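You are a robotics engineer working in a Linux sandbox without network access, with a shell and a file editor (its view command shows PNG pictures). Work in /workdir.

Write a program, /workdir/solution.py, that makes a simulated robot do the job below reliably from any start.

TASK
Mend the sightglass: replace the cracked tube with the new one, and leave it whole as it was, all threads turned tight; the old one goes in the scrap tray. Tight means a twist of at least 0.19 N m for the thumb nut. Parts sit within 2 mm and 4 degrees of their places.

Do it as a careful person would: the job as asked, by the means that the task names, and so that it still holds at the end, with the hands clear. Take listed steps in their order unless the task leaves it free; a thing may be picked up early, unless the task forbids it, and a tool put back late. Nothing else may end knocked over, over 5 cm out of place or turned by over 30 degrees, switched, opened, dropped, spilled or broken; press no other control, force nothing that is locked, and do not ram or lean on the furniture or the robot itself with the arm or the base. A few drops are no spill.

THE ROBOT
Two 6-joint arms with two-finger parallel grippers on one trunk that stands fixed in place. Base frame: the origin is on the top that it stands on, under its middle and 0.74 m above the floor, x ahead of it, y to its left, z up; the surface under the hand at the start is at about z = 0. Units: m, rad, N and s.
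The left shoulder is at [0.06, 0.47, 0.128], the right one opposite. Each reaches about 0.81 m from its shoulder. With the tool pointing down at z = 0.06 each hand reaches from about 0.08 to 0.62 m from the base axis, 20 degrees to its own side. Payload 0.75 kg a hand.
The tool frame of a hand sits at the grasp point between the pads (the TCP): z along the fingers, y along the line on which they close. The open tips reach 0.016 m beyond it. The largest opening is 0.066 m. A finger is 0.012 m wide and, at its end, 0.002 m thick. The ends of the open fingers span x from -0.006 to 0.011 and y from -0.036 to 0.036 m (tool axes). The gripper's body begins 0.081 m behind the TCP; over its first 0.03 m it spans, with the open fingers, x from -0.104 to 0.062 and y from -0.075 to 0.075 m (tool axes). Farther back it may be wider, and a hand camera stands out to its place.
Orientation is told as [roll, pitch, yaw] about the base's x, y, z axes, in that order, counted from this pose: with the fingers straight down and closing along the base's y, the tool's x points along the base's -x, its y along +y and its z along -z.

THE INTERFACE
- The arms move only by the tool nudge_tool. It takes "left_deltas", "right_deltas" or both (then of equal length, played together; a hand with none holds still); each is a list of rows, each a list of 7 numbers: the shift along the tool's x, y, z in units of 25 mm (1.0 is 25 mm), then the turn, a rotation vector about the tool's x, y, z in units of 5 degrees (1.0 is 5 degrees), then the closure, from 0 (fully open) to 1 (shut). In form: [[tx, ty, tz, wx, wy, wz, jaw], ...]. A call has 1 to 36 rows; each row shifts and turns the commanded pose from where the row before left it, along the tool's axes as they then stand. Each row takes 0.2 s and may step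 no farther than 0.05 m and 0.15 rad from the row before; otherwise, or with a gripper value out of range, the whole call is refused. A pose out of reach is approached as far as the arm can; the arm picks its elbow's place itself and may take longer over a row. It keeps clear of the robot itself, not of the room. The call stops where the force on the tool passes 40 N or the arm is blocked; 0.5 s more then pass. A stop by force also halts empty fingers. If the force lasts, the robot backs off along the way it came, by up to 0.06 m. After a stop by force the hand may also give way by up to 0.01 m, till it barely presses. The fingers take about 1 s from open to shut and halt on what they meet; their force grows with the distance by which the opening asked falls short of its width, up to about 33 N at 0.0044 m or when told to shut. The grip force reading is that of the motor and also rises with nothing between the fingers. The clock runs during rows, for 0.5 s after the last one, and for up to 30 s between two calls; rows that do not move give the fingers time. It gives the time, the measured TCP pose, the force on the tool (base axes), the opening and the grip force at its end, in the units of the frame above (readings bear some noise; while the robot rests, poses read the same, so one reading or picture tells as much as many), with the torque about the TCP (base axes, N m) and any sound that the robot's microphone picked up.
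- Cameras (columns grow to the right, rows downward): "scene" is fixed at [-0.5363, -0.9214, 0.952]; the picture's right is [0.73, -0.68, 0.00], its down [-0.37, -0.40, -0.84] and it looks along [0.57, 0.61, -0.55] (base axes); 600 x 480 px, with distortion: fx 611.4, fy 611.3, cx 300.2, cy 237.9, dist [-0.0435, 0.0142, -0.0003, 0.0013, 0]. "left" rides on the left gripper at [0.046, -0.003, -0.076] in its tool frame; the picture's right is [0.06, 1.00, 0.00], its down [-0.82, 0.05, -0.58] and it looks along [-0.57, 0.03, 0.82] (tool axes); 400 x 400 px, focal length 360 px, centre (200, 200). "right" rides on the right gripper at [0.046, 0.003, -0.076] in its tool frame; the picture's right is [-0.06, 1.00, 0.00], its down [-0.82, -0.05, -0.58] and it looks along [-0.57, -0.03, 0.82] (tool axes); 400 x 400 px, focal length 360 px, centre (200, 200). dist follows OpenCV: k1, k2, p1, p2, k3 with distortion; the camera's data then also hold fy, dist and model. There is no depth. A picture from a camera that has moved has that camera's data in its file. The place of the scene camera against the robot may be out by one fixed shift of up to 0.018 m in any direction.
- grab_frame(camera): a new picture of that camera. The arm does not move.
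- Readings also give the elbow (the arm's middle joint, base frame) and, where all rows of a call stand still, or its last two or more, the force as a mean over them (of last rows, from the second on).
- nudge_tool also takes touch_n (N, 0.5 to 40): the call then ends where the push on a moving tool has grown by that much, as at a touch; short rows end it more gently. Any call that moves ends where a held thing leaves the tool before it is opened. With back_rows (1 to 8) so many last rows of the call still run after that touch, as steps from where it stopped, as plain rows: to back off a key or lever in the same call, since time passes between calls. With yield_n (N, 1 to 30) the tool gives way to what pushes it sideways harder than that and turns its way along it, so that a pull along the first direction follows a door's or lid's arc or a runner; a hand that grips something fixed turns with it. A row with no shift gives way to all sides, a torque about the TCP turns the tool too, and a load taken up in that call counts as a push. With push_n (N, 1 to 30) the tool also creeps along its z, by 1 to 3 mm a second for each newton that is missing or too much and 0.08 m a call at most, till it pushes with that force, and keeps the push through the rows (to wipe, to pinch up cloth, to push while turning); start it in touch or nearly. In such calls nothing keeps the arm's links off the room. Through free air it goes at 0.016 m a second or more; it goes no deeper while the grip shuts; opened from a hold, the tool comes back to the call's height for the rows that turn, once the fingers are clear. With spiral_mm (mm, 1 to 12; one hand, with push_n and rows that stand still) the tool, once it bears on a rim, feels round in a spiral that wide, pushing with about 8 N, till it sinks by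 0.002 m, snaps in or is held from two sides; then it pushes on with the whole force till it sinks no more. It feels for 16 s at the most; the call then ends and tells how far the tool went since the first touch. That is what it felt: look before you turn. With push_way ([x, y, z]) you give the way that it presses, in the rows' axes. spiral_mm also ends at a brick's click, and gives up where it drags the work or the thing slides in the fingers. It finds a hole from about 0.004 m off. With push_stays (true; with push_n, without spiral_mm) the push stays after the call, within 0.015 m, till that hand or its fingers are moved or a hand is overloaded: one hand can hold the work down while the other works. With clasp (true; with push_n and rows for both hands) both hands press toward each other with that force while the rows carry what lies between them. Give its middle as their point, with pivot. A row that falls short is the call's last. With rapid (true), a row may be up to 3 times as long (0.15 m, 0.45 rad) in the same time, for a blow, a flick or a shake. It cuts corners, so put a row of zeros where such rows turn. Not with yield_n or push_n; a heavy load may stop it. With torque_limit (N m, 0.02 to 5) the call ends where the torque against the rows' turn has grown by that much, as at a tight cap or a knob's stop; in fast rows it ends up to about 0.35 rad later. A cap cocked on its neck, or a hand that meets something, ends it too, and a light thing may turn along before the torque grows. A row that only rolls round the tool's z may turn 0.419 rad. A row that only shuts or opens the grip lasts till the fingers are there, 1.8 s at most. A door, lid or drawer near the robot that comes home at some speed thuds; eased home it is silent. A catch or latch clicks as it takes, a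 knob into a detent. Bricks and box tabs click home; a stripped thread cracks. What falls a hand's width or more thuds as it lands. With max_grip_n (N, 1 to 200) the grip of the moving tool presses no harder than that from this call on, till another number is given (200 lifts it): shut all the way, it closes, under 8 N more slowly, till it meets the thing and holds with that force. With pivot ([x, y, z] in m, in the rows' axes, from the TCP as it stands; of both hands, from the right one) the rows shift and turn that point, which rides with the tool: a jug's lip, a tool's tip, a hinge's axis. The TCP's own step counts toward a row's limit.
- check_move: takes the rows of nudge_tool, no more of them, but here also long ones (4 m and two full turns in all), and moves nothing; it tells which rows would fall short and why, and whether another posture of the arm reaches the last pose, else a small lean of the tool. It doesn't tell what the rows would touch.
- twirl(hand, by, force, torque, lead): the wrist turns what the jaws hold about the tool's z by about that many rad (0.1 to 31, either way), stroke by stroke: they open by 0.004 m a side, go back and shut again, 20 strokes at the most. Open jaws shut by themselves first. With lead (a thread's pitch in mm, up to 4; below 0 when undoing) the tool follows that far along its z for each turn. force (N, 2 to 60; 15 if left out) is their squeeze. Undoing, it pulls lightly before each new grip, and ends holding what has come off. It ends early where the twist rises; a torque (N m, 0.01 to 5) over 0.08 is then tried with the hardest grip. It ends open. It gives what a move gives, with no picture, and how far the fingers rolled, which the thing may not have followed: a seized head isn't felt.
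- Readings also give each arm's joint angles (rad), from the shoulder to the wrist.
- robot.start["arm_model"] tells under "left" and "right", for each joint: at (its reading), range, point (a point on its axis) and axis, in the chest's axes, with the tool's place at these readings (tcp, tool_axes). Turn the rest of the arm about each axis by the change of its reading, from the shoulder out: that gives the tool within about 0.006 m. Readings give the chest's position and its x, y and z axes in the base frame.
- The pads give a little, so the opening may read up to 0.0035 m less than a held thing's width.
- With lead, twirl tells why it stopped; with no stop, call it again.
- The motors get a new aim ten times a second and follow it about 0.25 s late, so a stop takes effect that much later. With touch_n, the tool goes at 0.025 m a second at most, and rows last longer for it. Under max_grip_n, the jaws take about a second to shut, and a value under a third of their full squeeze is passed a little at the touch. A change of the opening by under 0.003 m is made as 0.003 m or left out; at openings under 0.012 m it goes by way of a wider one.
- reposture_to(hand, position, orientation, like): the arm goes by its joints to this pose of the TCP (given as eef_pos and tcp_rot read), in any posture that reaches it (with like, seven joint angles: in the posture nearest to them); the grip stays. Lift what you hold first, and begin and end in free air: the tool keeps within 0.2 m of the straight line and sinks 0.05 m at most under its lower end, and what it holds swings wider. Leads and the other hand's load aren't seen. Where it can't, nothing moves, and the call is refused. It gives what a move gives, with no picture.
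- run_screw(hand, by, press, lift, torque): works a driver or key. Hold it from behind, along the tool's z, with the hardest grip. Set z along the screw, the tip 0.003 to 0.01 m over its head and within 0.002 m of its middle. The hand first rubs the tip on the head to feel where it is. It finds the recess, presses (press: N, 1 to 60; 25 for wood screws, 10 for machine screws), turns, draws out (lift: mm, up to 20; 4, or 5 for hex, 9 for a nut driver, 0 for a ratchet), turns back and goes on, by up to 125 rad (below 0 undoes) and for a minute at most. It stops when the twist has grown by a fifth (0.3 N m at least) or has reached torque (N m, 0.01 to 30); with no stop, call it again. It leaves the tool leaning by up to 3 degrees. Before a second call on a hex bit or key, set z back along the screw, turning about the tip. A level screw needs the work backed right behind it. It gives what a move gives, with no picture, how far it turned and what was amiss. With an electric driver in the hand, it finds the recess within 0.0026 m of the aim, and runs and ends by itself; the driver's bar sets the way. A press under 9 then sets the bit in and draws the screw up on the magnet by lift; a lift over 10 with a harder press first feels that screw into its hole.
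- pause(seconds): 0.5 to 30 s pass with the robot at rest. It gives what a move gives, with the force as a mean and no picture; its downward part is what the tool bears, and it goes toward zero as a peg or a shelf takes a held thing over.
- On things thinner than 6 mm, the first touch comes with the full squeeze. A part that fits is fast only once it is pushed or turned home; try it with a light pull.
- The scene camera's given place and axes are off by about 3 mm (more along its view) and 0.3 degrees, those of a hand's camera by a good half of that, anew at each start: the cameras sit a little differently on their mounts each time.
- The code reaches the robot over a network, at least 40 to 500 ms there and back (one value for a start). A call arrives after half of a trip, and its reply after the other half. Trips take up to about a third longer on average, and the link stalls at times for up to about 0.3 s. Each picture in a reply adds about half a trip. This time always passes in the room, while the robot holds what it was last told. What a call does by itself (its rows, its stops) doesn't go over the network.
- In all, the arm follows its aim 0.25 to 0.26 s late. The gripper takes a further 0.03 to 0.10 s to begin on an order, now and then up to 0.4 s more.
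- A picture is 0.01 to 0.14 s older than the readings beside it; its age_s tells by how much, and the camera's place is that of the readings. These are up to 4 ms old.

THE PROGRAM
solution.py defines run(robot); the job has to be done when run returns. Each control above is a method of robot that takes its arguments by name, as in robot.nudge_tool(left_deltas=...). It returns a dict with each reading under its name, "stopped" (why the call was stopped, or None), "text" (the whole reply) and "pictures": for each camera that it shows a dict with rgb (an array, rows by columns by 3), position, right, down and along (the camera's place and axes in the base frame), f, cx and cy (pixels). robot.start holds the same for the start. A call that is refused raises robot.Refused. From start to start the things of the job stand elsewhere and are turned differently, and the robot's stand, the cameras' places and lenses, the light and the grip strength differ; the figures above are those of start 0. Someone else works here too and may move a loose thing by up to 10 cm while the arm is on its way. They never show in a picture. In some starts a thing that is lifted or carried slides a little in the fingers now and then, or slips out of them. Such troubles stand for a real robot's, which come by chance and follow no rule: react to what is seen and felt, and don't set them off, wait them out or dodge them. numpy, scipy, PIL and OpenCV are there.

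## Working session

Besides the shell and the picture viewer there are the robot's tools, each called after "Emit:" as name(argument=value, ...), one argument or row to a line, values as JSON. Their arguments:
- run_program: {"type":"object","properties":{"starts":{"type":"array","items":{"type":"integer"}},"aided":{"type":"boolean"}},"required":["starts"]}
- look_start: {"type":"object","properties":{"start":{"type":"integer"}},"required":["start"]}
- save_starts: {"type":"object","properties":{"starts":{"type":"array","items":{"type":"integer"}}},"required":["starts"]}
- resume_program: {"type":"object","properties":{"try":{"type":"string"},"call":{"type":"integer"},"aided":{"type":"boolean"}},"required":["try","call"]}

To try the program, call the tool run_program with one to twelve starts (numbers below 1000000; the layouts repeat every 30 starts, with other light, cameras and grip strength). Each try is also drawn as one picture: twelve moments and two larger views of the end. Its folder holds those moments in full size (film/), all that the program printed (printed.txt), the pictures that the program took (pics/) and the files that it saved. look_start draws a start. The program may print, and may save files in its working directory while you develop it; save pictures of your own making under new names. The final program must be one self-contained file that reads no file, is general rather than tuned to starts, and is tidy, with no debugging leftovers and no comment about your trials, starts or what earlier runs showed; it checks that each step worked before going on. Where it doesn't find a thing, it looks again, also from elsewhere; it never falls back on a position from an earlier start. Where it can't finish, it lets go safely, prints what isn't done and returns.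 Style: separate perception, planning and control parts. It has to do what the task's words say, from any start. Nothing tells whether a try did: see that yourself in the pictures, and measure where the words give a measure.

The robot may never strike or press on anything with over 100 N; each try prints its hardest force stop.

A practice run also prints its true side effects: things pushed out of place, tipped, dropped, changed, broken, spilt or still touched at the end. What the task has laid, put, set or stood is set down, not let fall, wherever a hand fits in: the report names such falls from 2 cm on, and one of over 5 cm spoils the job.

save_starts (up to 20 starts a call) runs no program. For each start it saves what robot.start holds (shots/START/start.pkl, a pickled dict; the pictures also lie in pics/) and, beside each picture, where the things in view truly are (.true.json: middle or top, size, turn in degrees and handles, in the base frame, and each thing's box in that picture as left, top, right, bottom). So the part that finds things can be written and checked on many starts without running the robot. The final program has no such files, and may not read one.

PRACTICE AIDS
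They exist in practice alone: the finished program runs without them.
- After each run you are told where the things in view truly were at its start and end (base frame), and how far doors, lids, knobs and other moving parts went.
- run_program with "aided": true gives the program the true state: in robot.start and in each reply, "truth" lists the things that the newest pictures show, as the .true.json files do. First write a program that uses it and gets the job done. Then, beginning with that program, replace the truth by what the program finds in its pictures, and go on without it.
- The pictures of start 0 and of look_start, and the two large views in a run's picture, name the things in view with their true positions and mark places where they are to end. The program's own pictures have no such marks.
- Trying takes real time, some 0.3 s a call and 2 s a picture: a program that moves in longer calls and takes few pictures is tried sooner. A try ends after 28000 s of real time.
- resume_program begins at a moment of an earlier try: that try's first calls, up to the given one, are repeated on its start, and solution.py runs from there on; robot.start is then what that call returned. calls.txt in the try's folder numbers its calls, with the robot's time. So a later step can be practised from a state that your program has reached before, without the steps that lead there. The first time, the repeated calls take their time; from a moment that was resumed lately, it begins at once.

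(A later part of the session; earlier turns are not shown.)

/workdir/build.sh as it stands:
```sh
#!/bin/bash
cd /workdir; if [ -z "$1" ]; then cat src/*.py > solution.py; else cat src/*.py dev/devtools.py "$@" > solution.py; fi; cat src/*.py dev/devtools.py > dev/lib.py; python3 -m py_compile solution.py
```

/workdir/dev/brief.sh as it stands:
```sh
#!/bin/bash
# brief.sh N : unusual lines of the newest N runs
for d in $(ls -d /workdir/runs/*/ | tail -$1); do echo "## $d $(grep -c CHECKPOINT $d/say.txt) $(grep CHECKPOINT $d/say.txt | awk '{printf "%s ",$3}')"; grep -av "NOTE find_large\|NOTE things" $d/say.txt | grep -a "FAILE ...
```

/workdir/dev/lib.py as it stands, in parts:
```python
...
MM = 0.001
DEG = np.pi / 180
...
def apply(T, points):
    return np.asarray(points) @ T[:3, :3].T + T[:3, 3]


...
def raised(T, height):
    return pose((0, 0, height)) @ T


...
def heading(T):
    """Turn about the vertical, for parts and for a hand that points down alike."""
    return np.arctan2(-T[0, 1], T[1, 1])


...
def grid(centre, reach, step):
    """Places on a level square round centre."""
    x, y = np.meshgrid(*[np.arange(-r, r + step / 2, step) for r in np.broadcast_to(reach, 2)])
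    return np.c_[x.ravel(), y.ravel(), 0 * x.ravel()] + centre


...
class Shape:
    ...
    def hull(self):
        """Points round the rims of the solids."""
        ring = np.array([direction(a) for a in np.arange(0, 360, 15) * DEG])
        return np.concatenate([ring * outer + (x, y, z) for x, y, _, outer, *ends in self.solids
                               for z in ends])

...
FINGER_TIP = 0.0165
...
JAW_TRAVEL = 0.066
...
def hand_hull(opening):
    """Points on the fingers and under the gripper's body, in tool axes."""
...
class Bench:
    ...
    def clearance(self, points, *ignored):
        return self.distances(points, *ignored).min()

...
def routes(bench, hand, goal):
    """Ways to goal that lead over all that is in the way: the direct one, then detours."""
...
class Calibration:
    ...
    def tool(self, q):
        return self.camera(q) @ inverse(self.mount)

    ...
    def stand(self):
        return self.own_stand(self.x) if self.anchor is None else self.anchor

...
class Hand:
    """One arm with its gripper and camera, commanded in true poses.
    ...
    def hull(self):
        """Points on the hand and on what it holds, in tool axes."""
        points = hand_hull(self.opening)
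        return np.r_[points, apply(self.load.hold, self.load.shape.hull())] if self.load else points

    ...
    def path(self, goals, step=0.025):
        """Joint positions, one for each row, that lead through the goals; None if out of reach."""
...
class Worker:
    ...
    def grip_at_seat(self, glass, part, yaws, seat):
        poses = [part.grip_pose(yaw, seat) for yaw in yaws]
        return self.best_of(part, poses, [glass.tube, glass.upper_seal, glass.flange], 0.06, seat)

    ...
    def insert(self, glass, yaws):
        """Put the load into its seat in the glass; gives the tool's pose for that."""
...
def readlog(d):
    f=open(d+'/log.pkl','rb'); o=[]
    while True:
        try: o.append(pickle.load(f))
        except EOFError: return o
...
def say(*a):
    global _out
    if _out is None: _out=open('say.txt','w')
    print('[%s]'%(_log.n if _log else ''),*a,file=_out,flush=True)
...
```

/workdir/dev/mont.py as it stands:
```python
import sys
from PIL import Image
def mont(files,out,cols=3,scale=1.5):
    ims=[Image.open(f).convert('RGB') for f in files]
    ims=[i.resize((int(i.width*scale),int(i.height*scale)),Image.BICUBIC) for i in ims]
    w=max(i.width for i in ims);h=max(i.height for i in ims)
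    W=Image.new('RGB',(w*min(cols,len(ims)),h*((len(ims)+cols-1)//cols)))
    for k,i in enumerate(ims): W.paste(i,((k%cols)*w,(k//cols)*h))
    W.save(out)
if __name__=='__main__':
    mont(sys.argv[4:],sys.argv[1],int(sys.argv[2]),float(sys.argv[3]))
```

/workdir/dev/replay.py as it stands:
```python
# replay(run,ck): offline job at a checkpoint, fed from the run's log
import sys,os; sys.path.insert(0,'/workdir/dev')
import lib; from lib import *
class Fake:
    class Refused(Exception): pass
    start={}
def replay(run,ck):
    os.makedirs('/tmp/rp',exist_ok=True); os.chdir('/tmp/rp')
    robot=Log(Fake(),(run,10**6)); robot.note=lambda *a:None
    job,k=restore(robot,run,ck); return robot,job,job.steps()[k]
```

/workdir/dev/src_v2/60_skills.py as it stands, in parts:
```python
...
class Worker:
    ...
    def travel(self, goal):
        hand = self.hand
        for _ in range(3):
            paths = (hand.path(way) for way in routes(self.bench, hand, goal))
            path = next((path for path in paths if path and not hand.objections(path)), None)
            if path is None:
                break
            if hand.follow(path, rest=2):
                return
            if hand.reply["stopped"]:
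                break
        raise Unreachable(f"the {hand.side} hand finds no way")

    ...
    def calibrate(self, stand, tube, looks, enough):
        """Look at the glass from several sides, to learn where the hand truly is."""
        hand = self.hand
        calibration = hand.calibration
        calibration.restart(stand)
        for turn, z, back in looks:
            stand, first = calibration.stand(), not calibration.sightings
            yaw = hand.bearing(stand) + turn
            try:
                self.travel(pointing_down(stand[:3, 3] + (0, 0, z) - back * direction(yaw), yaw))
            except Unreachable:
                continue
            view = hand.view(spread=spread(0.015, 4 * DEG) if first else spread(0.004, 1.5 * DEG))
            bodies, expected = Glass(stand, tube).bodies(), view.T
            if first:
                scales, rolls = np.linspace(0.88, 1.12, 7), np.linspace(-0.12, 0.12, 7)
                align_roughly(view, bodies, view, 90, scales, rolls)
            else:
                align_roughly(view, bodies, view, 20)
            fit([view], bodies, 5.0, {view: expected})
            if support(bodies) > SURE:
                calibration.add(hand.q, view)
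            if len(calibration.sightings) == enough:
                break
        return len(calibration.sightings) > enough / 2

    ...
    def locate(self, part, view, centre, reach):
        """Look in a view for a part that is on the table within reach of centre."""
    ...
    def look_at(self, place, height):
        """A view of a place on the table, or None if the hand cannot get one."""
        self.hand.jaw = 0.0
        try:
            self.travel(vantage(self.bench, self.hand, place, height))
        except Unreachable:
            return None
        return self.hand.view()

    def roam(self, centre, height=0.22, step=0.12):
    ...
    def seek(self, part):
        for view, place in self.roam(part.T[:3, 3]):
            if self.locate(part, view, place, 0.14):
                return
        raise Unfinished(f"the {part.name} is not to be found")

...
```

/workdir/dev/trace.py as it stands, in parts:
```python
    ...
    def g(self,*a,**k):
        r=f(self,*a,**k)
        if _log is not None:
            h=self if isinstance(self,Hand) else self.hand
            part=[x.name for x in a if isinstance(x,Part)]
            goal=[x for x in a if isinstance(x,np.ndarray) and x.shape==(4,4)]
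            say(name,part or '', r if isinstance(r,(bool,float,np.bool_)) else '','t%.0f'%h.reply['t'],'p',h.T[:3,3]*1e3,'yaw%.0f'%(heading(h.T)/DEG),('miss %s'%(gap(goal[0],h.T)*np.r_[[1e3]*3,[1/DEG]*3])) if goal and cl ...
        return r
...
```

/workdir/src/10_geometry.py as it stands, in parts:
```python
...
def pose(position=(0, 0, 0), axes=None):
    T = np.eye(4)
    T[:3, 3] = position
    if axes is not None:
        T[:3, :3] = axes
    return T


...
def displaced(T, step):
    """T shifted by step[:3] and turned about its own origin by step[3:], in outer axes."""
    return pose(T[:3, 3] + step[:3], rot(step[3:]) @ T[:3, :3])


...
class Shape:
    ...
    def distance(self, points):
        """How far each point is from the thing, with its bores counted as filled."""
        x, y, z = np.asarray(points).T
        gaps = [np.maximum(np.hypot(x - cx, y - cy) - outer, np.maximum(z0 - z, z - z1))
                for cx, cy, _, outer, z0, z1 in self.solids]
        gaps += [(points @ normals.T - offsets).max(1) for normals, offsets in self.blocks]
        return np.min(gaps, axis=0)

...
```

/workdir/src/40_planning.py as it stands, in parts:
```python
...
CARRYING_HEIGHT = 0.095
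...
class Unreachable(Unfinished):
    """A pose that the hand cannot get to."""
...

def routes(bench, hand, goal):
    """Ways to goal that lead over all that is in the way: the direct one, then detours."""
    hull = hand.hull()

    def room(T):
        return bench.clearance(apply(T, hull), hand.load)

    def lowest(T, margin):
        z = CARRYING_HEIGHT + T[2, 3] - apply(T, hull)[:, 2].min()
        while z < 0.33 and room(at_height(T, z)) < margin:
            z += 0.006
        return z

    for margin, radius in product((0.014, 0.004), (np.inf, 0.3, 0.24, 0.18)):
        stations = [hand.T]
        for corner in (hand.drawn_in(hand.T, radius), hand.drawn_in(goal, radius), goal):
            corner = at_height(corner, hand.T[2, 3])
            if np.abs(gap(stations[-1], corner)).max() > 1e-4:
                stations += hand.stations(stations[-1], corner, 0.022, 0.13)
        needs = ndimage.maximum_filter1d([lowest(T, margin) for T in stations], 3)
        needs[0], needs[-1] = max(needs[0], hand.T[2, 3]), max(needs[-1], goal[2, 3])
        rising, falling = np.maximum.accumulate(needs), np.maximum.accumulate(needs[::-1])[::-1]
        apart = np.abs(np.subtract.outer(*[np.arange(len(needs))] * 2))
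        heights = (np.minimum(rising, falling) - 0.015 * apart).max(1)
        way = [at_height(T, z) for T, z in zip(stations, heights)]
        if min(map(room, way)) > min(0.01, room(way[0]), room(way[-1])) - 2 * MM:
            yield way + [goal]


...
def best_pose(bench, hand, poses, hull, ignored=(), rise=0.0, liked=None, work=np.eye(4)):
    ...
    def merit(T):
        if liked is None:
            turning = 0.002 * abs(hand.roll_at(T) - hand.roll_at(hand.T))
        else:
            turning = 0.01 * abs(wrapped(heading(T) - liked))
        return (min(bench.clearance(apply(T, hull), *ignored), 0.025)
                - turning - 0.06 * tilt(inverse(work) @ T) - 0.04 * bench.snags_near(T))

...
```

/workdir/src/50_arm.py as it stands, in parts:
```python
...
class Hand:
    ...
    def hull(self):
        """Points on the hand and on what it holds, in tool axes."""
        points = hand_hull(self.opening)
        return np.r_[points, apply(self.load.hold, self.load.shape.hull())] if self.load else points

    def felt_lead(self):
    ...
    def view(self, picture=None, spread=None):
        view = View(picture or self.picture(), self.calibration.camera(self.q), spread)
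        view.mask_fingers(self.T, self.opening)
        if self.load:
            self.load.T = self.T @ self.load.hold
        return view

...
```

```bash
cd /workdir && tail -8 runs/080_start306/say.txt | cut -c1-420; echo; grep -a -B3 -A3 '!!' runs/080_start317/say.txt | cut -c1-260; echo; grep -a "^\[\(33[0-9]\|34[0-4]\)\]" runs/080_start314/say.txt | cut -c1-170; python3 - <<'E'
import sys; sys.path.insert(0,'dev')
from lib import *
L=readlog('runs/080_start306')
for n in range(298,303):
    name,k,r=L[n]
    print(n,name,len(k.get('left_deltas',[])),r.get('left_eef_pos'),r.get('left_tcp_rot'),r.get('left_contact_force'),r.get('left_joint angles'),r.get('left_elbow'))
print(L[302][2]['text'][:900])
E
f=$(ls runs/080_start314/fits/0336* | head -1); g=$(ls runs/080_start314/fits/0340* | head -1); python3 dev/mont.py /tmp/m.png 3 1 $f $g $(ls runs/080_start306/film/* | tail -1)
```

```text
[293] descend  True t573 p [226.75 331.68  24.88] yaw15 miss [-0.99  0.48 -0.62  0.01  0.03  0.26] w6.9 Fz-7 Tz0.02 TRUE [0.222, 0.312] foot 0.004 tilt 179
[296] press  True t577 p [228.29 331.49  21.18] yaw15 miss [ 0.55  0.3  22.68  0.01  0.12 -0.02] w6.9 Fz16 Tz0.00 TRUE [0.223, 0.312] foot 0.0 tilt 179
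[299] release   t581 p [228.43 331.81  54.65] yaw15  w21.8 Fz-8 Tz0.00 
[299] set_down  True t581 p [228.43 331.81  54.65] yaw15  w21.8 Fz-8 Tz0.00 
[299] CHECKPOINT 299 take_seal_off
[299] ===== take_tube_out
[302]   !! stopped in row 20 (left hand): the force on the tool passed its limit at 40 N (the readings are from after the stop); the commanded pose is now the measured one []
[302] FAILED Unreachable('the left hand finds no way') travel:1478 < grip_in_glass:1668 < take_tube_out:1705 < fetch:1995 < transfer:2001 < park:2029 < take_tube_out:2063 < drive:2271

[573]   fit find_on_table b:0.18/58 body[-0.43  0.74 -0.01  0.01 -0.   -0.  ]
[573]   fit find_on_table b:0.20/61 body[-0.35 -0.18 -0.06 -0.01 -0.   -0.  ]
[573] locate ['thumb nut'] True t973 p [ 77.11 193.08 109.87] yaw30  w66.0 Fz6 Tz0.03 TRUE [0.076, 0.196] foot 0.0 tilt 0
[575]   !! stopped in row 9 (left hand): the force on the tool passed its limit at 50 N (the readings are from after the stop); the commanded pose is now the measured one []
[575] descend  False t977 p [ 74.45 186.67  70.9 ] yaw32 miss [-1.29 -6.43 31.38 -2.72 -0.23  1.79] w36.0 Fz-0 Tz0.01 
[577] grasp ['thumb nut'] False t980 p [ 74.26 185.06 125.92] yaw32  w36.0 Fz-6 Tz0.01 TRUE [0.076, 0.196] foot 0.0 tilt 0
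[581]   fit find_on_table b:0.56/56 body[-0.91 -1.04  0.43 -0.01  0.01 -0.  ]

[332] release   t554 p [260.4  -29.7  106.57] yaw-0  w55.9 Fz-6 Tz0.03 
[332] set_down  True t554 p [260.4  -29.7  106.57] yaw-0  w55.9 Fz-6 Tz0.03 
[332] CHECKPOINT 332 take_tube_out
[332] ===== put_tube_in
[336]   fit find_on_table b:0.04/250 body[ 2.05 -1.82  0.08  0.02  0.01  0.  ]
[336]   fit find_on_table b:0.36/256 body[0.61 0.69 0.61 0.1  0.12 0.  ]
[336]   fit find_on_table b:0.05/210 body[ 1.45 -0.61  0.03 -0.01 -0.01  0.  ]
[336]   fit find_on_table b:0.18/202 body[ 1.77  1.4  -0.08 -0.    0.01  0.5 ]
[336]   fit find_on_table b:0.14/266 body[-2.34  0.18  0.17 -0.    0.    0.85]
[336]   fit find_on_table b:0.16/231 body[ 0.83  0.76  0.96 -0.02 -0.01 -3.7 ]
[336] locate ['new tube'] False t560 p [144.73 258.91 145.29] yaw60  w65.8 Fz3 Tz-0.10 TRUE [0.132, 0.231] foot 0.0 tilt 0
[340]   fit find_on_table b:0.71/182 body[-0.07  0.31 -0.05  0.04 -0.06  0.  ]
[340]   fit find_on_table b:0.17/177 body[ 3.64  1.06 -0.04  0.04  0.01 -0.  ]
[340]   fit find_on_table b:0.19/170 body[ 1.44  0.47 -0.12  0.   -0.02  0.  ]
[340] locate ['new tube'] True t567 p [ 65.86 201.24 221.9 ] yaw30  w65.8 Fz-8 Tz-0.03 TRUE [0.132, 0.231] foot 0.0 tilt 0
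[340]  seek new tube [133.46 236.2    0.15] [133.39 236.51  -0.05]
[344]   fit find_on_table b:0.03/255 body[ 1.01 -0.91 -0.11 -0.    0.01  0.  ]
[344]   fit find_on_table b:0.36/256 body[ 0.72  0.03  0.47 -0.07  0.13  0.  ]
[344]   fit find_on_table b:0.02/195 body[ 1.05 -1.58 -0.    0.01  0.01 -0.  ]
[344]   fit find_on_table b:0.19/198 body[ 0.21  1.26  0.1   0.   -0.    0.85]
[344]   fit find_on_table b:0.13/258 body[-2.72  0.69  0.03  0.   -0.    0.77]
[344]   fit find_on_table b:0.13/242 body[ 0.22  0.35 -0.27 -0.   -0.03  0.77]
[344] locate ['new tube'] False t571 p [143.75 257.26 142.63] yaw60  w65.8 Fz6 Tz-0.10 TRUE [0.132, 0.231] foot 0.0 tilt 0
298 nudge_tool 2 [0.2232, 0.3388, 0.0205] [0.046, 0.035, 0.273] [-1.1, -0.5, -1.4] [0.675, -0.162, 0.0, 2.525, 0.003, 0.834, 0.944] [0.0679, 0.463, 0.4342]
299 nudge_tool 5 [0.223, 0.3388, 0.054] [0.046, 0.035, 0.273] [1.2, 1.3, -8.0] [0.675, -0.26, 0.0, 2.473, 0.003, 0.986, 0.944] [0.045, 0.482, 0.433]
300 check_move 12 None None None None None
301 check_move 21 None None None None None
302 nudge_tool 23 [0.1648, 0.154, 0.1765] [0.131, -0.023, 0.084] [0.6, -2.6, 9.4] [1.279, 0.009, 0.0, 1.74, -0.047, 1.517, 1.37] [0.0778, 0.41, 0.4279]
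t: 586.6
left_eef_pos: [0.1648, 0.154, 0.1765]
left_tcp_rot: [0.131, -0.023, 0.084]
left_contact_force: [0.6, -2.6, 9.4]
left_ft_torque: [0.25, 0.02, -0.04]
left_width: 0.0645
left_grasp_force: 0.1
left_joint angles: [1.279, 0.009, 0.0, 1.74, -0.047, 1.517, 1.37]
left_elbow: [0.0778, 0.41, 0.4279]
right_eef_pos: [0.3006, -0.4697, 0.3263]
right_tcp_rot: [0.002, 0.009, 0.004]
right_contact_force: [-0.3, -0.4, 0.1]
right_ft_torque: [0.0, -0.02, -0.01]
right_width: 0.066
right_grasp_force: 0.0
right_joint angles: [0.0, -0.333, 0.0, 1.581, 0.002, 1.904, -0.003]
right_elbow: [0.0179, -0.4701, 0.4309]
left joints allow a turn about the tool's z of: [4.363, -1.571]
chest position: [0.0, -0.0, 0.1278]
chest axes: [[1.0, 0.0, 0.0], [0.0, 1.0, 0.0], [0.0, 0.0, 1.0]]
stops so far: 1, the hardest at 40 N
stopped in row 20 (left hand): the force on the tool passed its limit at 40 N (the readings are f
```

View /tmp/m.png

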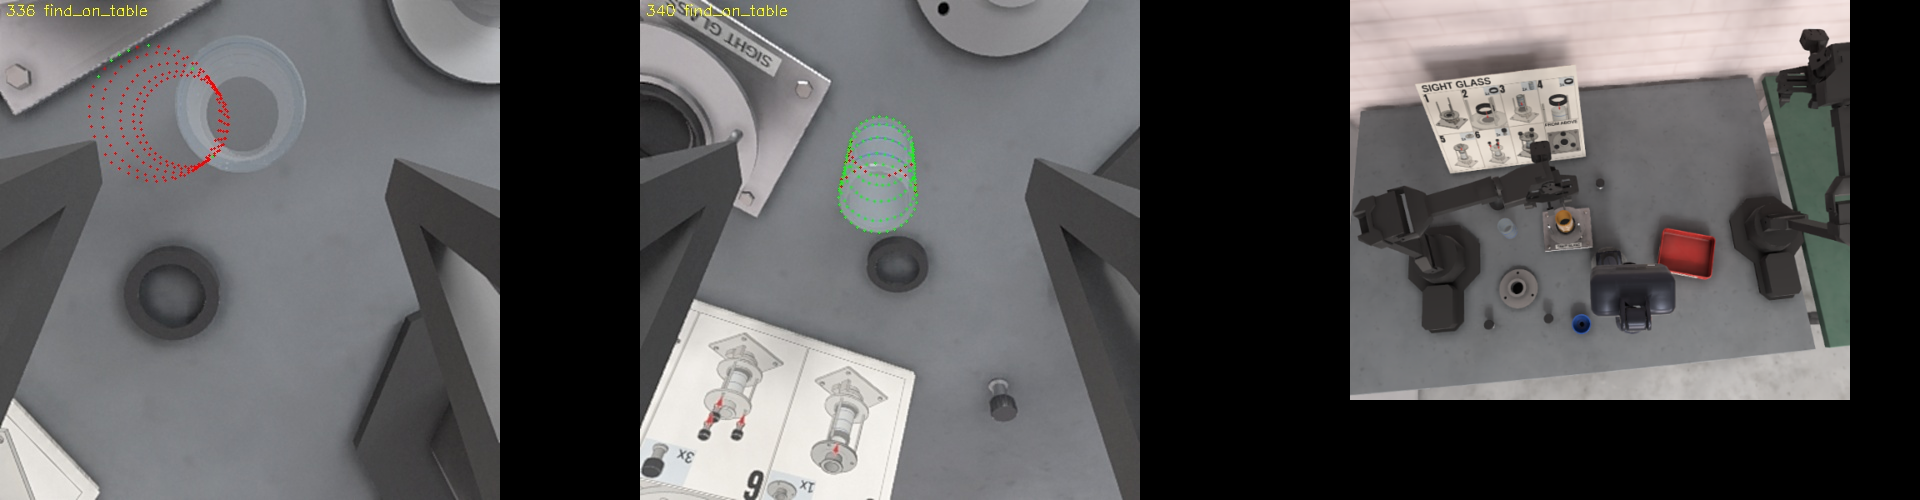

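```bash
cd /workdir && cat > /tmp/t306.py <<'E'
import sys; sys.path.insert(0,'/workdir/dev')
from replay import *
import lib
robot,job,step=replay('080_start306',299)
h=job.left.hand; b=job.bench; g=job.glass
grip=job.left.grip_at_seat(g,g.tube,g.rod_yaws[:1],g.tube.T); h.jaw=0
print('opening',h.opening,'goal',grip[:3,3],heading(grip)/DEG, g.stand.T[:3,3])
for i,way in enumerate(routes(b,h,raised(grip,.06))):
    p=h.path(way); print(i,len(way),p and len(p))
    if p:
        for T in way: print(T[:3,3]*1e3,'%.0f'%(heading(T)/DEG),'%.0f %.0f'%(1e3*b.clearance(apply(T,h.hull())),1e3*b.clearance(apply(T,hand_hull(.066)))))
        break
E
python3 /tmp/t306.py; grep -a "^\[\(57[7-9]\|58[0-9]\|59[0-9]\)\]" runs/080_start317/say.txt | grep -av " fit " | cut -c1-170; grep -a CHECKPOINT runs/080_start317/say.txt | tail -4
```

```text
opening 0.0218 goal [0.13 0.11 0.14] -0.38413782178204003 [0.13 0.11 0.  ]
0 12 21
[228.43 331.81 111.13] 15 52 52
[229.09 310.14 111.13] 14 63 68
[227.48 287.74 111.13] 12 58 65
[223.51 264.83 111.13] 10 48 51
[217.11 241.64 120.03] 9 45 42
[208.22 218.4  135.03] 7 52 41
[196.8  195.34 150.03] 6 42 27
[182.84 172.7  165.03] 4 30 15
[166.36 150.74 177.01] 3 19 2
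[147.37 129.7  181.  ] 1 14 22
[125.93 109.82 196.  ] -0 25 20
[125.93 109.82 196.  ] -0 25 20
[577] grasp ['thumb nut'] False t980 p [ 74.26 185.06 125.92] yaw32  w36.0 Fz-6 Tz0.01 TRUE [0.076, 0.196] foot 0.0 tilt 0
[581] locate ['thumb nut'] True t987 p [ 75.46 191.47 118.55] yaw-120  w66.0 Fz2 Tz0.02 TRUE [0.076, 0.196] foot 0.0 tilt 0
[583] descend  False t993 p [ 74.34 185.07  70.21] yaw-119 miss [-0.45 -6.98 30.78 -3.04 -0.54  1.12] w36.0 Fz32 Tz0.61 
[585] grasp ['thumb nut'] False t996 p [ 74.6  190.52 108.02] yaw-120  w36.0 Fz-6 Tz-0.08 TRUE [0.076, 0.196] foot 0.0 tilt 0
[589] locate ['thumb nut'] True t1001 p [ 74.51 189.71 113.83] yaw135  w66.0 Fz4 Tz0.04 TRUE [0.076, 0.196] foot 0.0 tilt 0
[599] descend  True t1019 p [ 74.71 192.27  38.29] yaw135 miss [-0.36 -0.45 -1.7   0.06  0.19 -0.28] w36.0 Fz1 Tz-0.04 
[475] CHECKPOINT 475 put_flange_on
[724] CHECKPOINT 724 put_nuts_on
[888] CHECKPOINT 888 tighten_nuts
[946] CHECKPOINT 946 scrap_tube
```

```bash
cd /workdir && python3 - <<'E'
def sub(path,a,b):
    s=open(path).read(); assert s.count(a)==1,(path,a,s.count(a)); open(path,'w').write(s.replace(a,b))
sub('src/10_geometry.py','''        """How far each point is from the thing, with its bores counted as filled."""
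        x, y, z = np.asarray(points).T
        gaps = [np.maximum(np.hypot(x - cx, y - cy) - outer, np.maximum(z0 - z, z - z1))
''','''        """How far each point is from the thing, its bores, and the space just under it."""
        x, y, z = np.asarray(points).T
        gaps = [np.maximum(np.hypot(x - cx, y - cy) - outer, np.maximum(z0 - 0.02 - z, z - z1))
''')
sub('src/50_arm.py','''        """Points on the hand and on what it holds, in tool axes."""
        points = hand_hull(self.opening)
        return np.r_[points, apply(self.load.hold, self.load.shape.hull())] if self.load else points
''','''        """Points on the hand, and on its load or where its fingers are bound for, in tool axes."""
        if self.load:
            return np.r_[hand_hull(self.opening), apply(self.load.hold, self.load.shape.hull())]
        return np.r_[hand_hull(self.opening), hand_hull((1 - self.jaw) * JAW_TRAVEL)]
''')
sub('src/40_planning.py','''def routes(bench, hand, goal):
    """Ways to goal that lead over all that is in the way: the direct one, then detours."""''','''def routes(bench, hand, goal, lift):
    """Ways to goal, by lift higher than what is in the way asks for: direct, then detours."""''')
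sub('src/40_planning.py','(np.minimum(rising, falling) - 0.015 * apart).max(1)\n','(np.minimum(rising, falling) - 0.015 * apart).max(1) + lift\n')
sub('src/40_planning.py','- turning - 0.06 * tilt','- turning - 0.1 * tilt')
sub('src/60_skills.py','''        hand = self.hand
        for _ in range(3):
            paths = (hand.path(way) for way in routes(self.bench, hand, goal))
''','''        """Take the hand to goal; if it meets something on the way, try once more, higher up."""
        hand, stops = self.hand, 0
        for _ in range(3):
            paths = (hand.path(way) for way in routes(self.bench, hand, goal, stops * 0.035))
''')
sub('src/60_skills.py','''            if hand.reply["stopped"]:
                break
        raise Unreachable(f"the {hand.side} hand finds no way")''','''            stops += bool(hand.reply["stopped"])
            if stops > 1:
                break
        raise Unreachable(f"the {hand.side} hand finds no way")''')
sub('src/60_skills.py','''            hand.jaw = 0.0
            self.travel(grip @ pose((0, 0, -max(0.07, CARRYING_HEIGHT + FINGER_TIP - grip[2, 3]))))
            before = part.T
            if not self.locate(part, hand.view(), before[:3, 3], 0.11):
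                self.seek(part)
                continue
''','''            above = grip @ pose((0, 0, -max(0.07, CARRYING_HEIGHT + FINGER_TIP - grip[2, 3])))
            hand.jaw, before = 0.0, part.T
            self.travel(above)
            seen = self.locate(part, hand.view(), before[:3, 3], 0.11)
            if not seen:
                self.seek(part)
''')
sub('src/60_skills.py','''                continue
            shift = displaced(before''','''                continue
            if not seen:
                self.travel(above)
            shift = displaced(before''')
E
grep -n "hand.jaw\|\.travel(" src/*.py | cut -c1-150; cat src/30_perception.py | grep -n "def \|^class " | head -40
```

```text
src/60_skills.py:43:        self.travel(pointing_down(self.hand.chain.points[0] * (1, 1, 0) + (0.17, 0, 0.33), 0))
src/60_skills.py:70:                self.travel(look)
src/60_skills.py:132:        self.hand.jaw = 0.0
src/60_skills.py:134:            self.travel(vantage(self.bench, self.hand, place, height))
src/60_skills.py:166:        part.T, hand.jaw = raised(glass.seat(part), 0.02), 0.0
src/60_skills.py:168:            self.travel(pointing_down(stand[:3, 3] + (0, 0, 0.25) - 0.045 * direction(yaw), yaw))
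src/60_skills.py:200:            hand.jaw, before = 0.0, part.T
src/60_skills.py:201:            self.travel(above)
src/60_skills.py:209:                self.travel(above)
src/60_skills.py:231:            hand.jaw = 0.0
src/60_skills.py:232:            self.travel(raised(grip, 0.06))
src/60_skills.py:292:        self.travel(raised(goal, 0.055))
src/60_skills.py:317:        self.travel(raised(grip, depth + above))
src/60_skills.py:338:        self.travel(raised(goal, 0.025))
src/60_skills.py:363:        hand.jaw = 1 - nut.opening / JAW_TRAVEL
src/60_skills.py:368:        hand.jaw, before = 1.0, hand.q[5]
src/60_skills.py:378:        hand.jaw = 1 - nut.opening / JAW_TRAVEL
src/60_skills.py:379:        self.travel(pointing_down(nut.T[:3, 3] + (0, 0, self.NUT_GRIP + 0.03), yaw))
src/70_job.py:47:            self.left.travel(pointing_down(place, bearing))
src/70_job.py:259:                elif hand.jaw == 1:
7:def camera_pose(picture):
12:class View:
15:    def __init__(self, picture, T=None, spread=None):
34:    def local(self, points):
37:    def project(self, points):
41:    def rays(self, pixels):
45:    def on_plane(self, pixels, z):
49:    def index(self, points):
56:    def shows(self, points):
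60:    def shade(self, points):
63:    def mask_fingers(self, tool, opening):
73:    def mask(self, body):
78:    def edge_candidates(self, pixels, normals, contrast, reach):
102:class Outline:
105:    def __init__(self, view, body, others=(), spacing=5.0, clipped=True):
124:    def search(self, reach):
128:    def match(self, sigma):
143:def fit(views, bodies, blur=4.0, anchors=None, screens=()):
185:def support(bodies):
189:class EdgeMap:
194:    def __init__(self, view, blur=1.5):
198:        def soften(power, share=1.0):
208:    def layers(self, normals, contrast, roll=0.0):
213:    def best_shift(self, pixels, layers, reach):
226:def align_roughly(view, bodies, item, reach, scales=(1.0,), rolls=(0.0,)):
243:    def misses(step):
251:def least_squares(misses, x, rounds=5):
```

```bash
cd /workdir && cat >> dev/trace.py <<'E'

def dense_hand(w):
    tip=np.linspace((8,0,16),(-2,0,16),6); root=np.linspace((25,0,-81),(-36,0,-81),6); P=[]
    for f in (0,.5,1):
        P.append(np.linspace(tip+(0,3*f,0),root+(0,45*f,0),26).reshape(-1,3)*MM+(0,w/2,0))
    P=np.concatenate(P)
    return np.concatenate([P,P*(1,-1,1),grid((-0.021,0,-0.081),(0.083,0.075),0.0075),grid((-0.025,0,-0.115),(0.105,0.075),0.015)])
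_fo=Hand.follow
def _follow(self,path,*a,**k):
    import inspect
    f=inspect.stack()[1]
    if f.function=='travel' and _log is not None:
        bench=f.frame.f_locals['self'].bench; Q=[self.q,*path]; w0=self.opening; w1=w0 if self.load else (1-self.jaw)*JAW_TRAVEL; c=[]
        for i in range(2*len(path)+1):
            T=self.calibration.tool((Q[i//2]+Q[(i+1)//2])/2); H=dense_hand(w0+(w1-w0)*min(1,i/10))
            if self.load: H=np.r_[H,apply(self.load.hold,self.load.shape.hull())]
            c.append(bench.clearance(apply(T,H),self.load))
        c=np.array(c)*1e3
        if c.min()<min(7,c[0]-1.5,c[-1]-1.5): say('NOTE near miss %.0f at %d/%d ends %.0f %.0f'%(c.min(),c.argmin(),len(c),c[0],c[-1]),inspect.stack()[2].function)
    return _fo(self,path,*a,**k)
Hand.follow=_follow
E
echo 'def run(robot): drive(robot)' > /tmp/r.py; ./build.sh dev/trace.py /tmp/r.py
```

```text
(no output)
```

Emit:
run_program(
  starts=[306,314,317,318,319,320,321,322,323,324,325,326],
  aided=true,
)

```text
start 306: the program ran to its end; ended at 1797 s after 1009 calls; force stops 0; side effects: none; picture: runs/081_start306/film.png
truly, at the start (base frame, m): new tube middle [0.13, 0.277, 0.038], turned -169.0 degrees; top flange middle [0.12, 0.11, 0.152], turned -90.0 degrees; thumb nut middle [0.164, 0.11, 0.164], turned -90.0 degrees; thumb nut middle [0.098, 0.148, 0.164], turned -90.0 degrees; thumb nut middle [0.098, 0.072, 0.164], turned -90.0 degrees; cracked tube middle [0.12, 0.11, 0.099], turned -90.0 degrees; scrap tray top [0.013, -0.22, 0.004], turned -106.0 degrees; leaflet middle [0.433, 0.25, 0.133], turned -88.0 degrees
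truly, at the end (base frame, m): rubber seal middle [0.12, 0.109, 0.063], turned -90.0 degrees; new tube middle [0.119, 0.109, 0.099], turned 176.0 degrees; rubber seal middle [0.119, 0.11, 0.134], turned -119.0 degrees; top flange middle [0.12, 0.109, 0.152], turned -90.0 degrees; thumb nut middle [0.164, 0.11, 0.164], turned 146.0 degrees; thumb nut middle [0.098, 0.148, 0.163], turned -165.0 degrees; thumb nut middle [0.098, 0.072, 0.164], turned -60.0 degrees; cracked tube middle [0.011, -0.221, 0.042], turned -73.0 degrees; leaflet middle [0.433, 0.25, 0.133], turned -88.0 degrees

start 314: the program ran to its end; ended at 1336 s after 839 calls; force stops 0; side effects: none; picture: runs/081_start314/film.png
truly, at the start (base frame, m): new tube middle [0.132, 0.231, 0.038], turned -91.0 degrees; top flange middle [0.17, 0.11, 0.152], turned -90.0 degrees; thumb nut middle [0.214, 0.11, 0.164], turned -90.0 degrees; thumb nut middle [0.148, 0.148, 0.164], turned -90.0 degrees; thumb nut middle [0.148, 0.072, 0.164], turned -90.0 degrees; cracked tube middle [0.17, 0.11, 0.099], turned -90.0 degrees; scrap tray top [0.3, -0.199, 0.004], turned -69.0 degrees; leaflet middle [0.435, 0.189, 0.133], turned -83.0 degrees; scrap tray middle [0.3, -0.199, 0.02], turned -69.0 degrees
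truly, at the end (base frame, m): new tube middle [0.17, 0.11, 0.099], turned -105.0 degrees; rubber seal middle [0.17, 0.109, 0.134], turned -122.0 degrees; top flange middle [0.17, 0.11, 0.152], turned -90.0 degrees; thumb nut middle [0.214, 0.11, 0.164], turned -53.0 degrees; thumb nut middle [0.148, 0.148, 0.164], turned -64.0 degrees; thumb nut middle [0.148, 0.072, 0.164], turned -46.0 degrees; cracked tube middle [0.298, -0.2, 0.042], turned -106.0 degrees; leaflet middle [0.435, 0.189, 0.133], turned -83.0 degrees; scrap tray middle [0.3, -0.199, 0.02], turned -69.0 degrees

start 317: the program ran to its end; ended at 1532 s after 918 calls; force stops 0; side effects: none; picture: runs/081_start317/film.png
truly, at the start (base frame, m): rubber seal middle [0.17, 0.11, 0.063], turned -90.0 degrees; new tube middle [0.189, 0.287, 0.038], turned -165.0 degrees; top flange middle [0.17, 0.11, 0.152], turned -90.0 degrees; thumb nut middle [0.214, 0.11, 0.164], turned -90.0 degrees; thumb nut middle [0.148, 0.148, 0.164], turned -90.0 degrees; thumb nut middle [0.148, 0.072, 0.164], turned -90.0 degrees; cracked tube middle [0.17, 0.11, 0.099], turned -90.0 degrees; leaflet middle [0.365, 0.287, 0.133], turned -84.0 degrees
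truly, at the end (base frame, m): rubber seal middle [0.171, 0.109, 0.064], turned -91.0 degrees; new tube middle [0.171, 0.11, 0.099], turned 180.0 degrees; rubber seal middle [0.171, 0.109, 0.135], turned -121.0 degrees; top flange middle [0.171, 0.109, 0.153], turned -90.0 degrees; thumb nut middle [0.214, 0.11, 0.164], turned -100.0 degrees; thumb nut middle [0.148, 0.148, 0.164], turned 114.0 degrees; thumb nut middle [0.148, 0.072, 0.164], turned 155.0 degrees; cracked tube middle [0.324, -0.082, 0.042], turned -109.0 degrees; leaflet middle [0.365, 0.287, 0.133], turned -84.0 degrees

start 318: the program ran to its end; ended at 1609 s after 874 calls; force stops 0; side effects: none; picture: runs/081_start318/film.png
truly, at the start (base frame, m): new tube middle [0.065, 0.303, 0.038], turned 127.0 degrees; top flange middle [0.12, 0.11, 0.152], turned -90.0 degrees; thumb nut middle [0.164, 0.11, 0.164], turned -90.0 degrees; thumb nut middle [0.098, 0.148, 0.164], turned -90.0 degrees; thumb nut middle [0.098, 0.072, 0.164], turned -90.0 degrees; cracked tube middle [0.12, 0.11, 0.099], turned -90.0 degrees; scrap tray top [0.261, -0.081, 0.004], turned -124.0 degrees; leaflet middle [0.375, 0.312, 0.133], turned -75.0 degrees
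truly, at the end (base frame, m): rubber seal middle [0.12, 0.111, 0.063], turned -88.0 degrees; new tube middle [0.12, 0.11, 0.099], turned 98.0 degrees; rubber seal middle [0.12, 0.111, 0.134], turned -120.0 degrees; top flange middle [0.121, 0.11, 0.152], turned -90.0 degrees; thumb nut middle [0.164, 0.11, 0.164], turned -70.0 degrees; thumb nut middle [0.098, 0.148, 0.164], turned -93.0 degrees; thumb nut middle [0.098, 0.072, 0.164], turned -168.0 degrees; cracked tube middle [0.263, -0.075, 0.042], turned -104.0 degrees; scrap tray top [0.261, -0.081, 0.004], turned -124.0 degrees; leaflet middle [0.375, 0.312, 0.133], turned -75.0 degrees

start 319: the program ran to its end; ended at 1378 s after 839 calls; force stops 0; side effects: none; picture: runs/081_start319/film.png
truly, at the start (base frame, m): new tube middle [0.18, 0.397, 0.038], turned 94.0 degrees; top flange middle [0.17, 0.11, 0.152], turned -90.0 degrees; thumb nut middle [0.214, 0.11, 0.164], turned -90.0 degrees; thumb nut middle [0.148, 0.148, 0.164], turned -90.0 degrees; thumb nut middle [0.148, 0.072, 0.164], turned -90.0 degrees; cracked tube middle [0.17, 0.11, 0.099], turned -90.0 degrees; scrap tray top [0.129, -0.194, 0.004], turned -79.0 degrees; leaflet middle [0.38, 0.432, 0.133], turned -79.0 degrees
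truly, at the end (base frame, m): new tube middle [0.171, 0.111, 0.099], turned 4.0 degrees; top flange middle [0.171, 0.109, 0.152], turned -90.0 degrees; thumb nut middle [0.214, 0.11, 0.164], turned -74.0 degrees; thumb nut middle [0.148, 0.148, 0.164], turned -29.0 degrees; thumb nut middle [0.148, 0.072, 0.164], turned -78.0 degrees; cracked tube middle [0.127, -0.191, 0.042], turned -104.0 degrees; leaflet middle [0.38, 0.432, 0.133], turned -79.0 degrees; scrap tray middle [0.129, -0.194, 0.02], turned -79.0 degrees

start 320: the program ran to its end; ended at 1310 s after 826 calls; force stops 0; side effects: none; picture: runs/081_start320/film.png
truly, at the start (base frame, m): new tube middle [0.194, 0.357, 0.038], turned 37.0 degrees; top flange middle [0.17, 0.11, 0.152], turned -90.0 degrees; thumb nut middle [0.214, 0.11, 0.164], turned -90.0 degrees; thumb nut middle [0.148, 0.148, 0.164], turned -90.0 degrees; thumb nut middle [0.148, 0.072, 0.164], turned -90.0 degrees; cracked tube middle [0.17, 0.11, 0.099], turned -90.0 degrees; scrap tray top [0.219, -0.233, 0.004], turned -76.0 degrees; leaflet middle [0.42, 0.268, 0.133], turned -80.0 degrees; scrap tray middle [0.219, -0.233, 0.02], turned -76.0 degrees
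truly, at the end (base frame, m): new tube middle [0.169, 0.109, 0.099], turned -9.0 degrees; rubber seal middle [0.169, 0.109, 0.134], turned -121.0 degrees; top flange middle [0.17, 0.109, 0.153], turned -90.0 degrees; thumb nut middle [0.214, 0.11, 0.164], turned 171.0 degrees; thumb nut middle [0.148, 0.148, 0.164], turned 164.0 degrees; thumb nut middle [0.148, 0.072, 0.164], turned 131.0 degrees; cracked tube middle [0.217, -0.233, 0.042], turned -104.0 degrees; leaflet middle [0.42, 0.268, 0.133], turned -80.0 degrees; scrap tray middle [0.219, -0.233, 0.02], turned -76.0 degrees

start 321: the program ran to its end; ended at 1454 s after 925 calls; force stops 0; side effects: none; picture: runs/081_start321/film.png
truly, at the start (base frame, m): rubber seal middle [0.17, 0.11, 0.063], turned -90.0 degrees; new tube middle [0.166, 0.247, 0.038], turned -177.0 degrees; top flange middle [0.17, 0.11, 0.152], turned -90.0 degrees; thumb nut middle [0.214, 0.11, 0.164], turned -90.0 degrees; thumb nut middle [0.148, 0.148, 0.164], turned -90.0 degrees; thumb nut middle [0.148, 0.072, 0.164], turned -90.0 degrees; cracked tube middle [0.17, 0.11, 0.099], turned -90.0 degrees; scrap tray top [0.261, -0.157, 0.004], turned -57.0 degrees; leaflet middle [0.405, 0.292, 0.133], turned -97.0 degrees; scrap tray middle [0.261, -0.157, 0.02], turned -57.0 degrees
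truly, at the end (base frame, m): rubber seal middle [0.17, 0.11, 0.063], turned -92.0 degrees; new tube middle [0.17, 0.11, 0.099], turned 107.0 degrees; rubber seal middle [0.17, 0.11, 0.134], turned -110.0 degrees; top flange middle [0.17, 0.111, 0.152], turned -90.0 degrees; thumb nut middle [0.214, 0.11, 0.164], turned -66.0 degrees; thumb nut middle [0.148, 0.148, 0.164], turned -20.0 degrees; thumb nut middle [0.148, 0.072, 0.164], turned -66.0 degrees; cracked tube middle [0.261, -0.155, 0.042], turned -105.0 degrees; scrap tray top [0.261, -0.157, 0.004], turned -57.0 degrees; leaflet middle [0.405, 0.292, 0.133], turned -97.0 degrees; scrap tray middle [0.261, -0.157, 0.02], turned -57.0 degrees

start 322: the program ran to its end; ended at 1737 s after 872 calls; force stops 0; side effects: none; picture: runs/081_start322/film.png
truly, at the start (base frame, m): rubber seal middle [0.17, 0.11, 0.063], turned -90.0 degrees; new tube middle [-0.006, 0.256, 0.038], turned -114.0 degrees; top flange middle [0.17, 0.11, 0.152], turned -90.0 degrees; thumb nut middle [0.214, 0.11, 0.164], turned -90.0 degrees; thumb nut middle [0.148, 0.148, 0.164], turned -90.0 degrees; thumb nut middle [0.148, 0.072, 0.164], turned -90.0 degrees; cracked tube middle [0.17, 0.11, 0.099], turned -90.0 degrees; scrap tray top [0.317, -0.196, 0.004], turned -51.0 degrees; leaflet middle [0.413, 0.362, 0.133], turned -96.0 degrees; scrap tray middle [0.317, -0.196, 0.02], turned -51.0 degrees
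truly, at the end (base frame, m): rubber seal middle [0.17, 0.111, 0.063], turned -90.0 degrees; new tube middle [0.171, 0.11, 0.099], turned -114.0 degrees; rubber seal middle [0.17, 0.11, 0.134], turned -165.0 degrees; top flange middle [0.17, 0.109, 0.152], turned -90.0 degrees; thumb nut middle [0.214, 0.11, 0.164], turned -73.0 degrees; thumb nut middle [0.148, 0.148, 0.164], turned -117.0 degrees; thumb nut middle [0.148, 0.072, 0.164], turned -59.0 degrees; cracked tube middle [0.317, -0.193, 0.042], turned -102.0 degrees; leaflet middle [0.413, 0.362, 0.133], turned -96.0 degrees; scrap tray middle [0.317, -0.195, 0.02], turned -51.0 degrees

start 323: the program ran to its end; ended at 1675 s after 948 calls; force stops 0; side effects: none; picture: runs/081_start323/film.png
truly, at the start (base frame, m): rubber seal middle [0.17, 0.11, 0.063], turned -90.0 degrees; new tube middle [0.233, 0.245, 0.038], turned -115.0 degrees; top flange middle [0.17, 0.11, 0.152], turned -90.0 degrees; thumb nut middle [0.214, 0.11, 0.164], turned -90.0 degrees; thumb nut middle [0.148, 0.148, 0.164], turned -90.0 degrees; thumb nut middle [0.148, 0.072, 0.164], turned -90.0 degrees; cracked tube middle [0.17, 0.11, 0.099], turned -90.0 degrees; scrap tray top [0.148, -0.211, 0.004], turned -86.0 degrees; leaflet middle [0.406, 0.325, 0.133], turned -90.0 degrees; scrap tray middle [0.148, -0.211, 0.02], turned -86.0 degrees
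truly, at the end (base frame, m): rubber seal middle [0.17, 0.109, 0.064], turned -89.0 degrees; new tube middle [0.17, 0.109, 0.099], turned -131.0 degrees; rubber seal middle [0.17, 0.108, 0.135], turned -122.0 degrees; top flange middle [0.17, 0.109, 0.153], turned -90.0 degrees; thumb nut middle [0.214, 0.11, 0.164], turned -179.0 degrees; thumb nut middle [0.148, 0.148, 0.164], turned 97.0 degrees; thumb nut middle [0.148, 0.072, 0.164], turned 87.0 degrees; cracked tube middle [0.144, -0.211, 0.042], turned -90.0 degrees; leaflet middle [0.406, 0.325, 0.133], turned -90.0 degrees; scrap tray middle [0.148, -0.211, 0.02], turned -86.0 degrees

start 324: the program ran to its end; ended at 1518 s after 893 calls; force stops 0; side effects: none; picture: runs/081_start324/film.png
truly, at the start (base frame, m): rubber seal middle [0.17, 0.06, 0.063], turned -90.0 degrees; new tube middle [0.327, 0.037, 0.038], turned -118.0 degrees; top flange middle [0.17, 0.06, 0.152], turned -90.0 degrees; thumb nut middle [0.214, 0.06, 0.164], turned -90.0 degrees; thumb nut middle [0.148, 0.098, 0.164], turned -90.0 degrees; thumb nut middle [0.148, 0.022, 0.164], turned -90.0 degrees; cracked tube middle [0.17, 0.06, 0.099], turned -90.0 degrees; scrap tray top [0.326, -0.267, 0.004], turned -113.0 degrees; scrap tray middle [0.326, -0.267, 0.02], turned -113.0 degrees; leaflet middle [0.471, 0.311, 0.133], turned -86.0 degrees
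truly, at the end (base frame, m): rubber seal middle [0.17, 0.06, 0.063], turned -89.0 degrees; new tube middle [0.17, 0.06, 0.099], turned 166.0 degrees; rubber seal middle [0.17, 0.061, 0.134], turned -105.0 degrees; top flange middle [0.17, 0.06, 0.152], turned -90.0 degrees; thumb nut middle [0.214, 0.06, 0.164], turned -44.0 degrees; thumb nut middle [0.148, 0.098, 0.164], turned -28.0 degrees; thumb nut middle [0.148, 0.022, 0.164], turned -46.0 degrees; cracked tube middle [0.328, -0.263, 0.042], turned -74.0 degrees; scrap tray top [0.326, -0.267, 0.004], turned -113.0 degrees; leaflet middle [0.471, 0.311, 0.133], turned -86.0 degrees; scrap tray middle [0.326, -0.267, 0.02], turned -113.0 degrees

start 325: the program ran to its end; ended at 1561 s after 903 calls; force stops 0; side effects: none; picture: runs/081_start325/film.png
truly, at the start (base frame, m): rubber seal middle [0.22, 0.11, 0.063], turned -90.0 degrees; new tube middle [0.292, 0.306, 0.038], turned 10.0 degrees; top flange middle [0.22, 0.11, 0.152], turned -90.0 degrees; thumb nut middle [0.264, 0.11, 0.164], turned -90.0 degrees; thumb nut middle [0.198, 0.148, 0.164], turned -90.0 degrees; thumb nut middle [0.198, 0.072, 0.164], turned -90.0 degrees; cracked tube middle [0.22, 0.11, 0.099], turned -90.0 degrees; scrap tray top [0.213, -0.079, 0.004], turned -85.0 degrees; leaflet middle [0.503, 0.311, 0.133], turned -85.0 degrees
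truly, at the end (base frame, m): rubber seal middle [0.22, 0.109, 0.063], turned -98.0 degrees; new tube middle [0.22, 0.109, 0.099], turned -19.0 degrees; rubber seal middle [0.22, 0.108, 0.134], turned -143.0 degrees; top flange middle [0.22, 0.109, 0.152], turned -90.0 degrees; thumb nut middle [0.264, 0.11, 0.164], turned -129.0 degrees; thumb nut middle [0.198, 0.148, 0.164], turned -45.0 degrees; thumb nut middle [0.198, 0.072, 0.164], turned -42.0 degrees; cracked tube middle [0.21, -0.074, 0.042], turned -127.0 degrees; scrap tray top [0.213, -0.079, 0.004], turned -85.0 degrees; leaflet middle [0.503, 0.311, 0.133], turned -85.0 degrees

start 326: the program ran to its end; ended at 1648 s after 869 calls; force stops 0; side effects: none; picture: runs/081_start326/film.png
truly, at the start (base frame, m): new tube middle [0.128, 0.221, 0.038], turned -178.0 degrees; top flange middle [0.12, 0.06, 0.152], turned -90.0 degrees; thumb nut middle [0.164, 0.06, 0.164], turned -90.0 degrees; thumb nut middle [0.098, 0.098, 0.164], turned -90.0 degrees; thumb nut middle [0.098, 0.022, 0.164], turned -90.0 degrees; cracked tube middle [0.12, 0.06, 0.099], turned -90.0 degrees; scrap tray top [0.197, -0.144, 0.004], turned -94.0 degrees; leaflet middle [0.346, 0.306, 0.133], turned -76.0 degrees; scrap tray middle [0.197, -0.144, 0.02], turned -94.0 degrees
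truly, at the end (base frame, m): new tube middle [0.121, 0.06, 0.099], turned -178.0 degrees; rubber seal middle [0.121, 0.059, 0.134], turned -87.0 degrees; top flange middle [0.12, 0.06, 0.152], turned -90.0 degrees; thumb nut middle [0.164, 0.06, 0.164], turned -60.0 degrees; thumb nut middle [0.098, 0.098, 0.164], turned -52.0 degrees; thumb nut middle [0.098, 0.022, 0.164], turned -41.0 degrees; cracked tube middle [0.199, -0.148, 0.042], turned -105.0 degrees; leaflet middle [0.346, 0.306, 0.133], turned -76.0 degrees
```

```bash
cd /workdir; dev/brief.sh 12 130 4
```

```text
## /workdir/runs/081_start306/ 12 19 34 191 265 298 357 388 436 482 734 949 1009 
[218] NOTE dropped top flange [-30.66 249.12  39.06] [([-0.04, 0.251, 0.017], 0)]
[226] NOTE on glass False [-30.66 249.12   0.  ] tilt 0.0
[497] grasp ['thumb nut'] False t910 p [-130.14  189.75   86.14] yaw-45  w36.0 Fz-8 Tz-0.03 TRUE [-0.058, 0.142] foot 0.0 tilt 0
## /workdir/runs/081_start314/ 12 19 34 204 246 279 335 370 405 444 611 783 839 
## /workdir/runs/081_start317/ 12 19 34 216 250 288 342 379 418 469 705 864 918 
[30]   large True (np.float64(0.52), array([ 0.32, -0.09]), 105) NOTE weak
## /workdir/runs/081_start318/ 12 19 34 197 236 275 329 365 421 461 652 812 874 
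[378] NOTE near miss 5 at 50/79 ends 39 15 insert
## /workdir/runs/081_start319/ 12 19 34 193 230 266 319 360 398 436 611 776 839 
## /workdir/runs/081_start320/ 12 19 34 204 241 275 388 423 461 503 710 770 826 
[310] NOTE cling
## /workdir/runs/081_start321/ 12 19 34 193 231 266 376 412 449 493 691 865 925 
[297]   hold cracked tube [-3.76  0.26  3.91 -0.18 -4.92  0.01] NOTE slid
[297] NOTE empty True [0.61 0.58 0.5 ]
## /workdir/runs/081_start322/ 12 19 34 198 238 270 327 371 405 461 640 814 872 
## /workdir/runs/081_start323/ 12 19 34 203 243 281 332 374 408 448 676 893 948 
[312]   hold cracked tube [-4.44  0.43 -0.49 -0.32 -2.83  0.01] NOTE slid
## /workdir/runs/081_start324/ 12 21 36 196 233 272 321 354 392 439 665 836 893 
[32]   large True (np.float64(0.47), array([ 0.31, -0.28]), 73) NOTE weak
[443] locate ['thumb nut'] False t767 p [240.37 225.17 116.68] yaw30  w66.0 Fz1 Tz-0.03 TRUE [0.169, 0.182] foot 0.0 tilt 0
[447] NOTE seek thumb nut [240.41 228.84   0.  ] [166.64 179.07   0.17]
## /workdir/runs/081_start325/ 12 19 34 217 258 295 351 395 428 476 677 841 903 
## /workdir/runs/081_start326/ 12 21 36 211 251 288 342 379 413 456 648 813 869 
```

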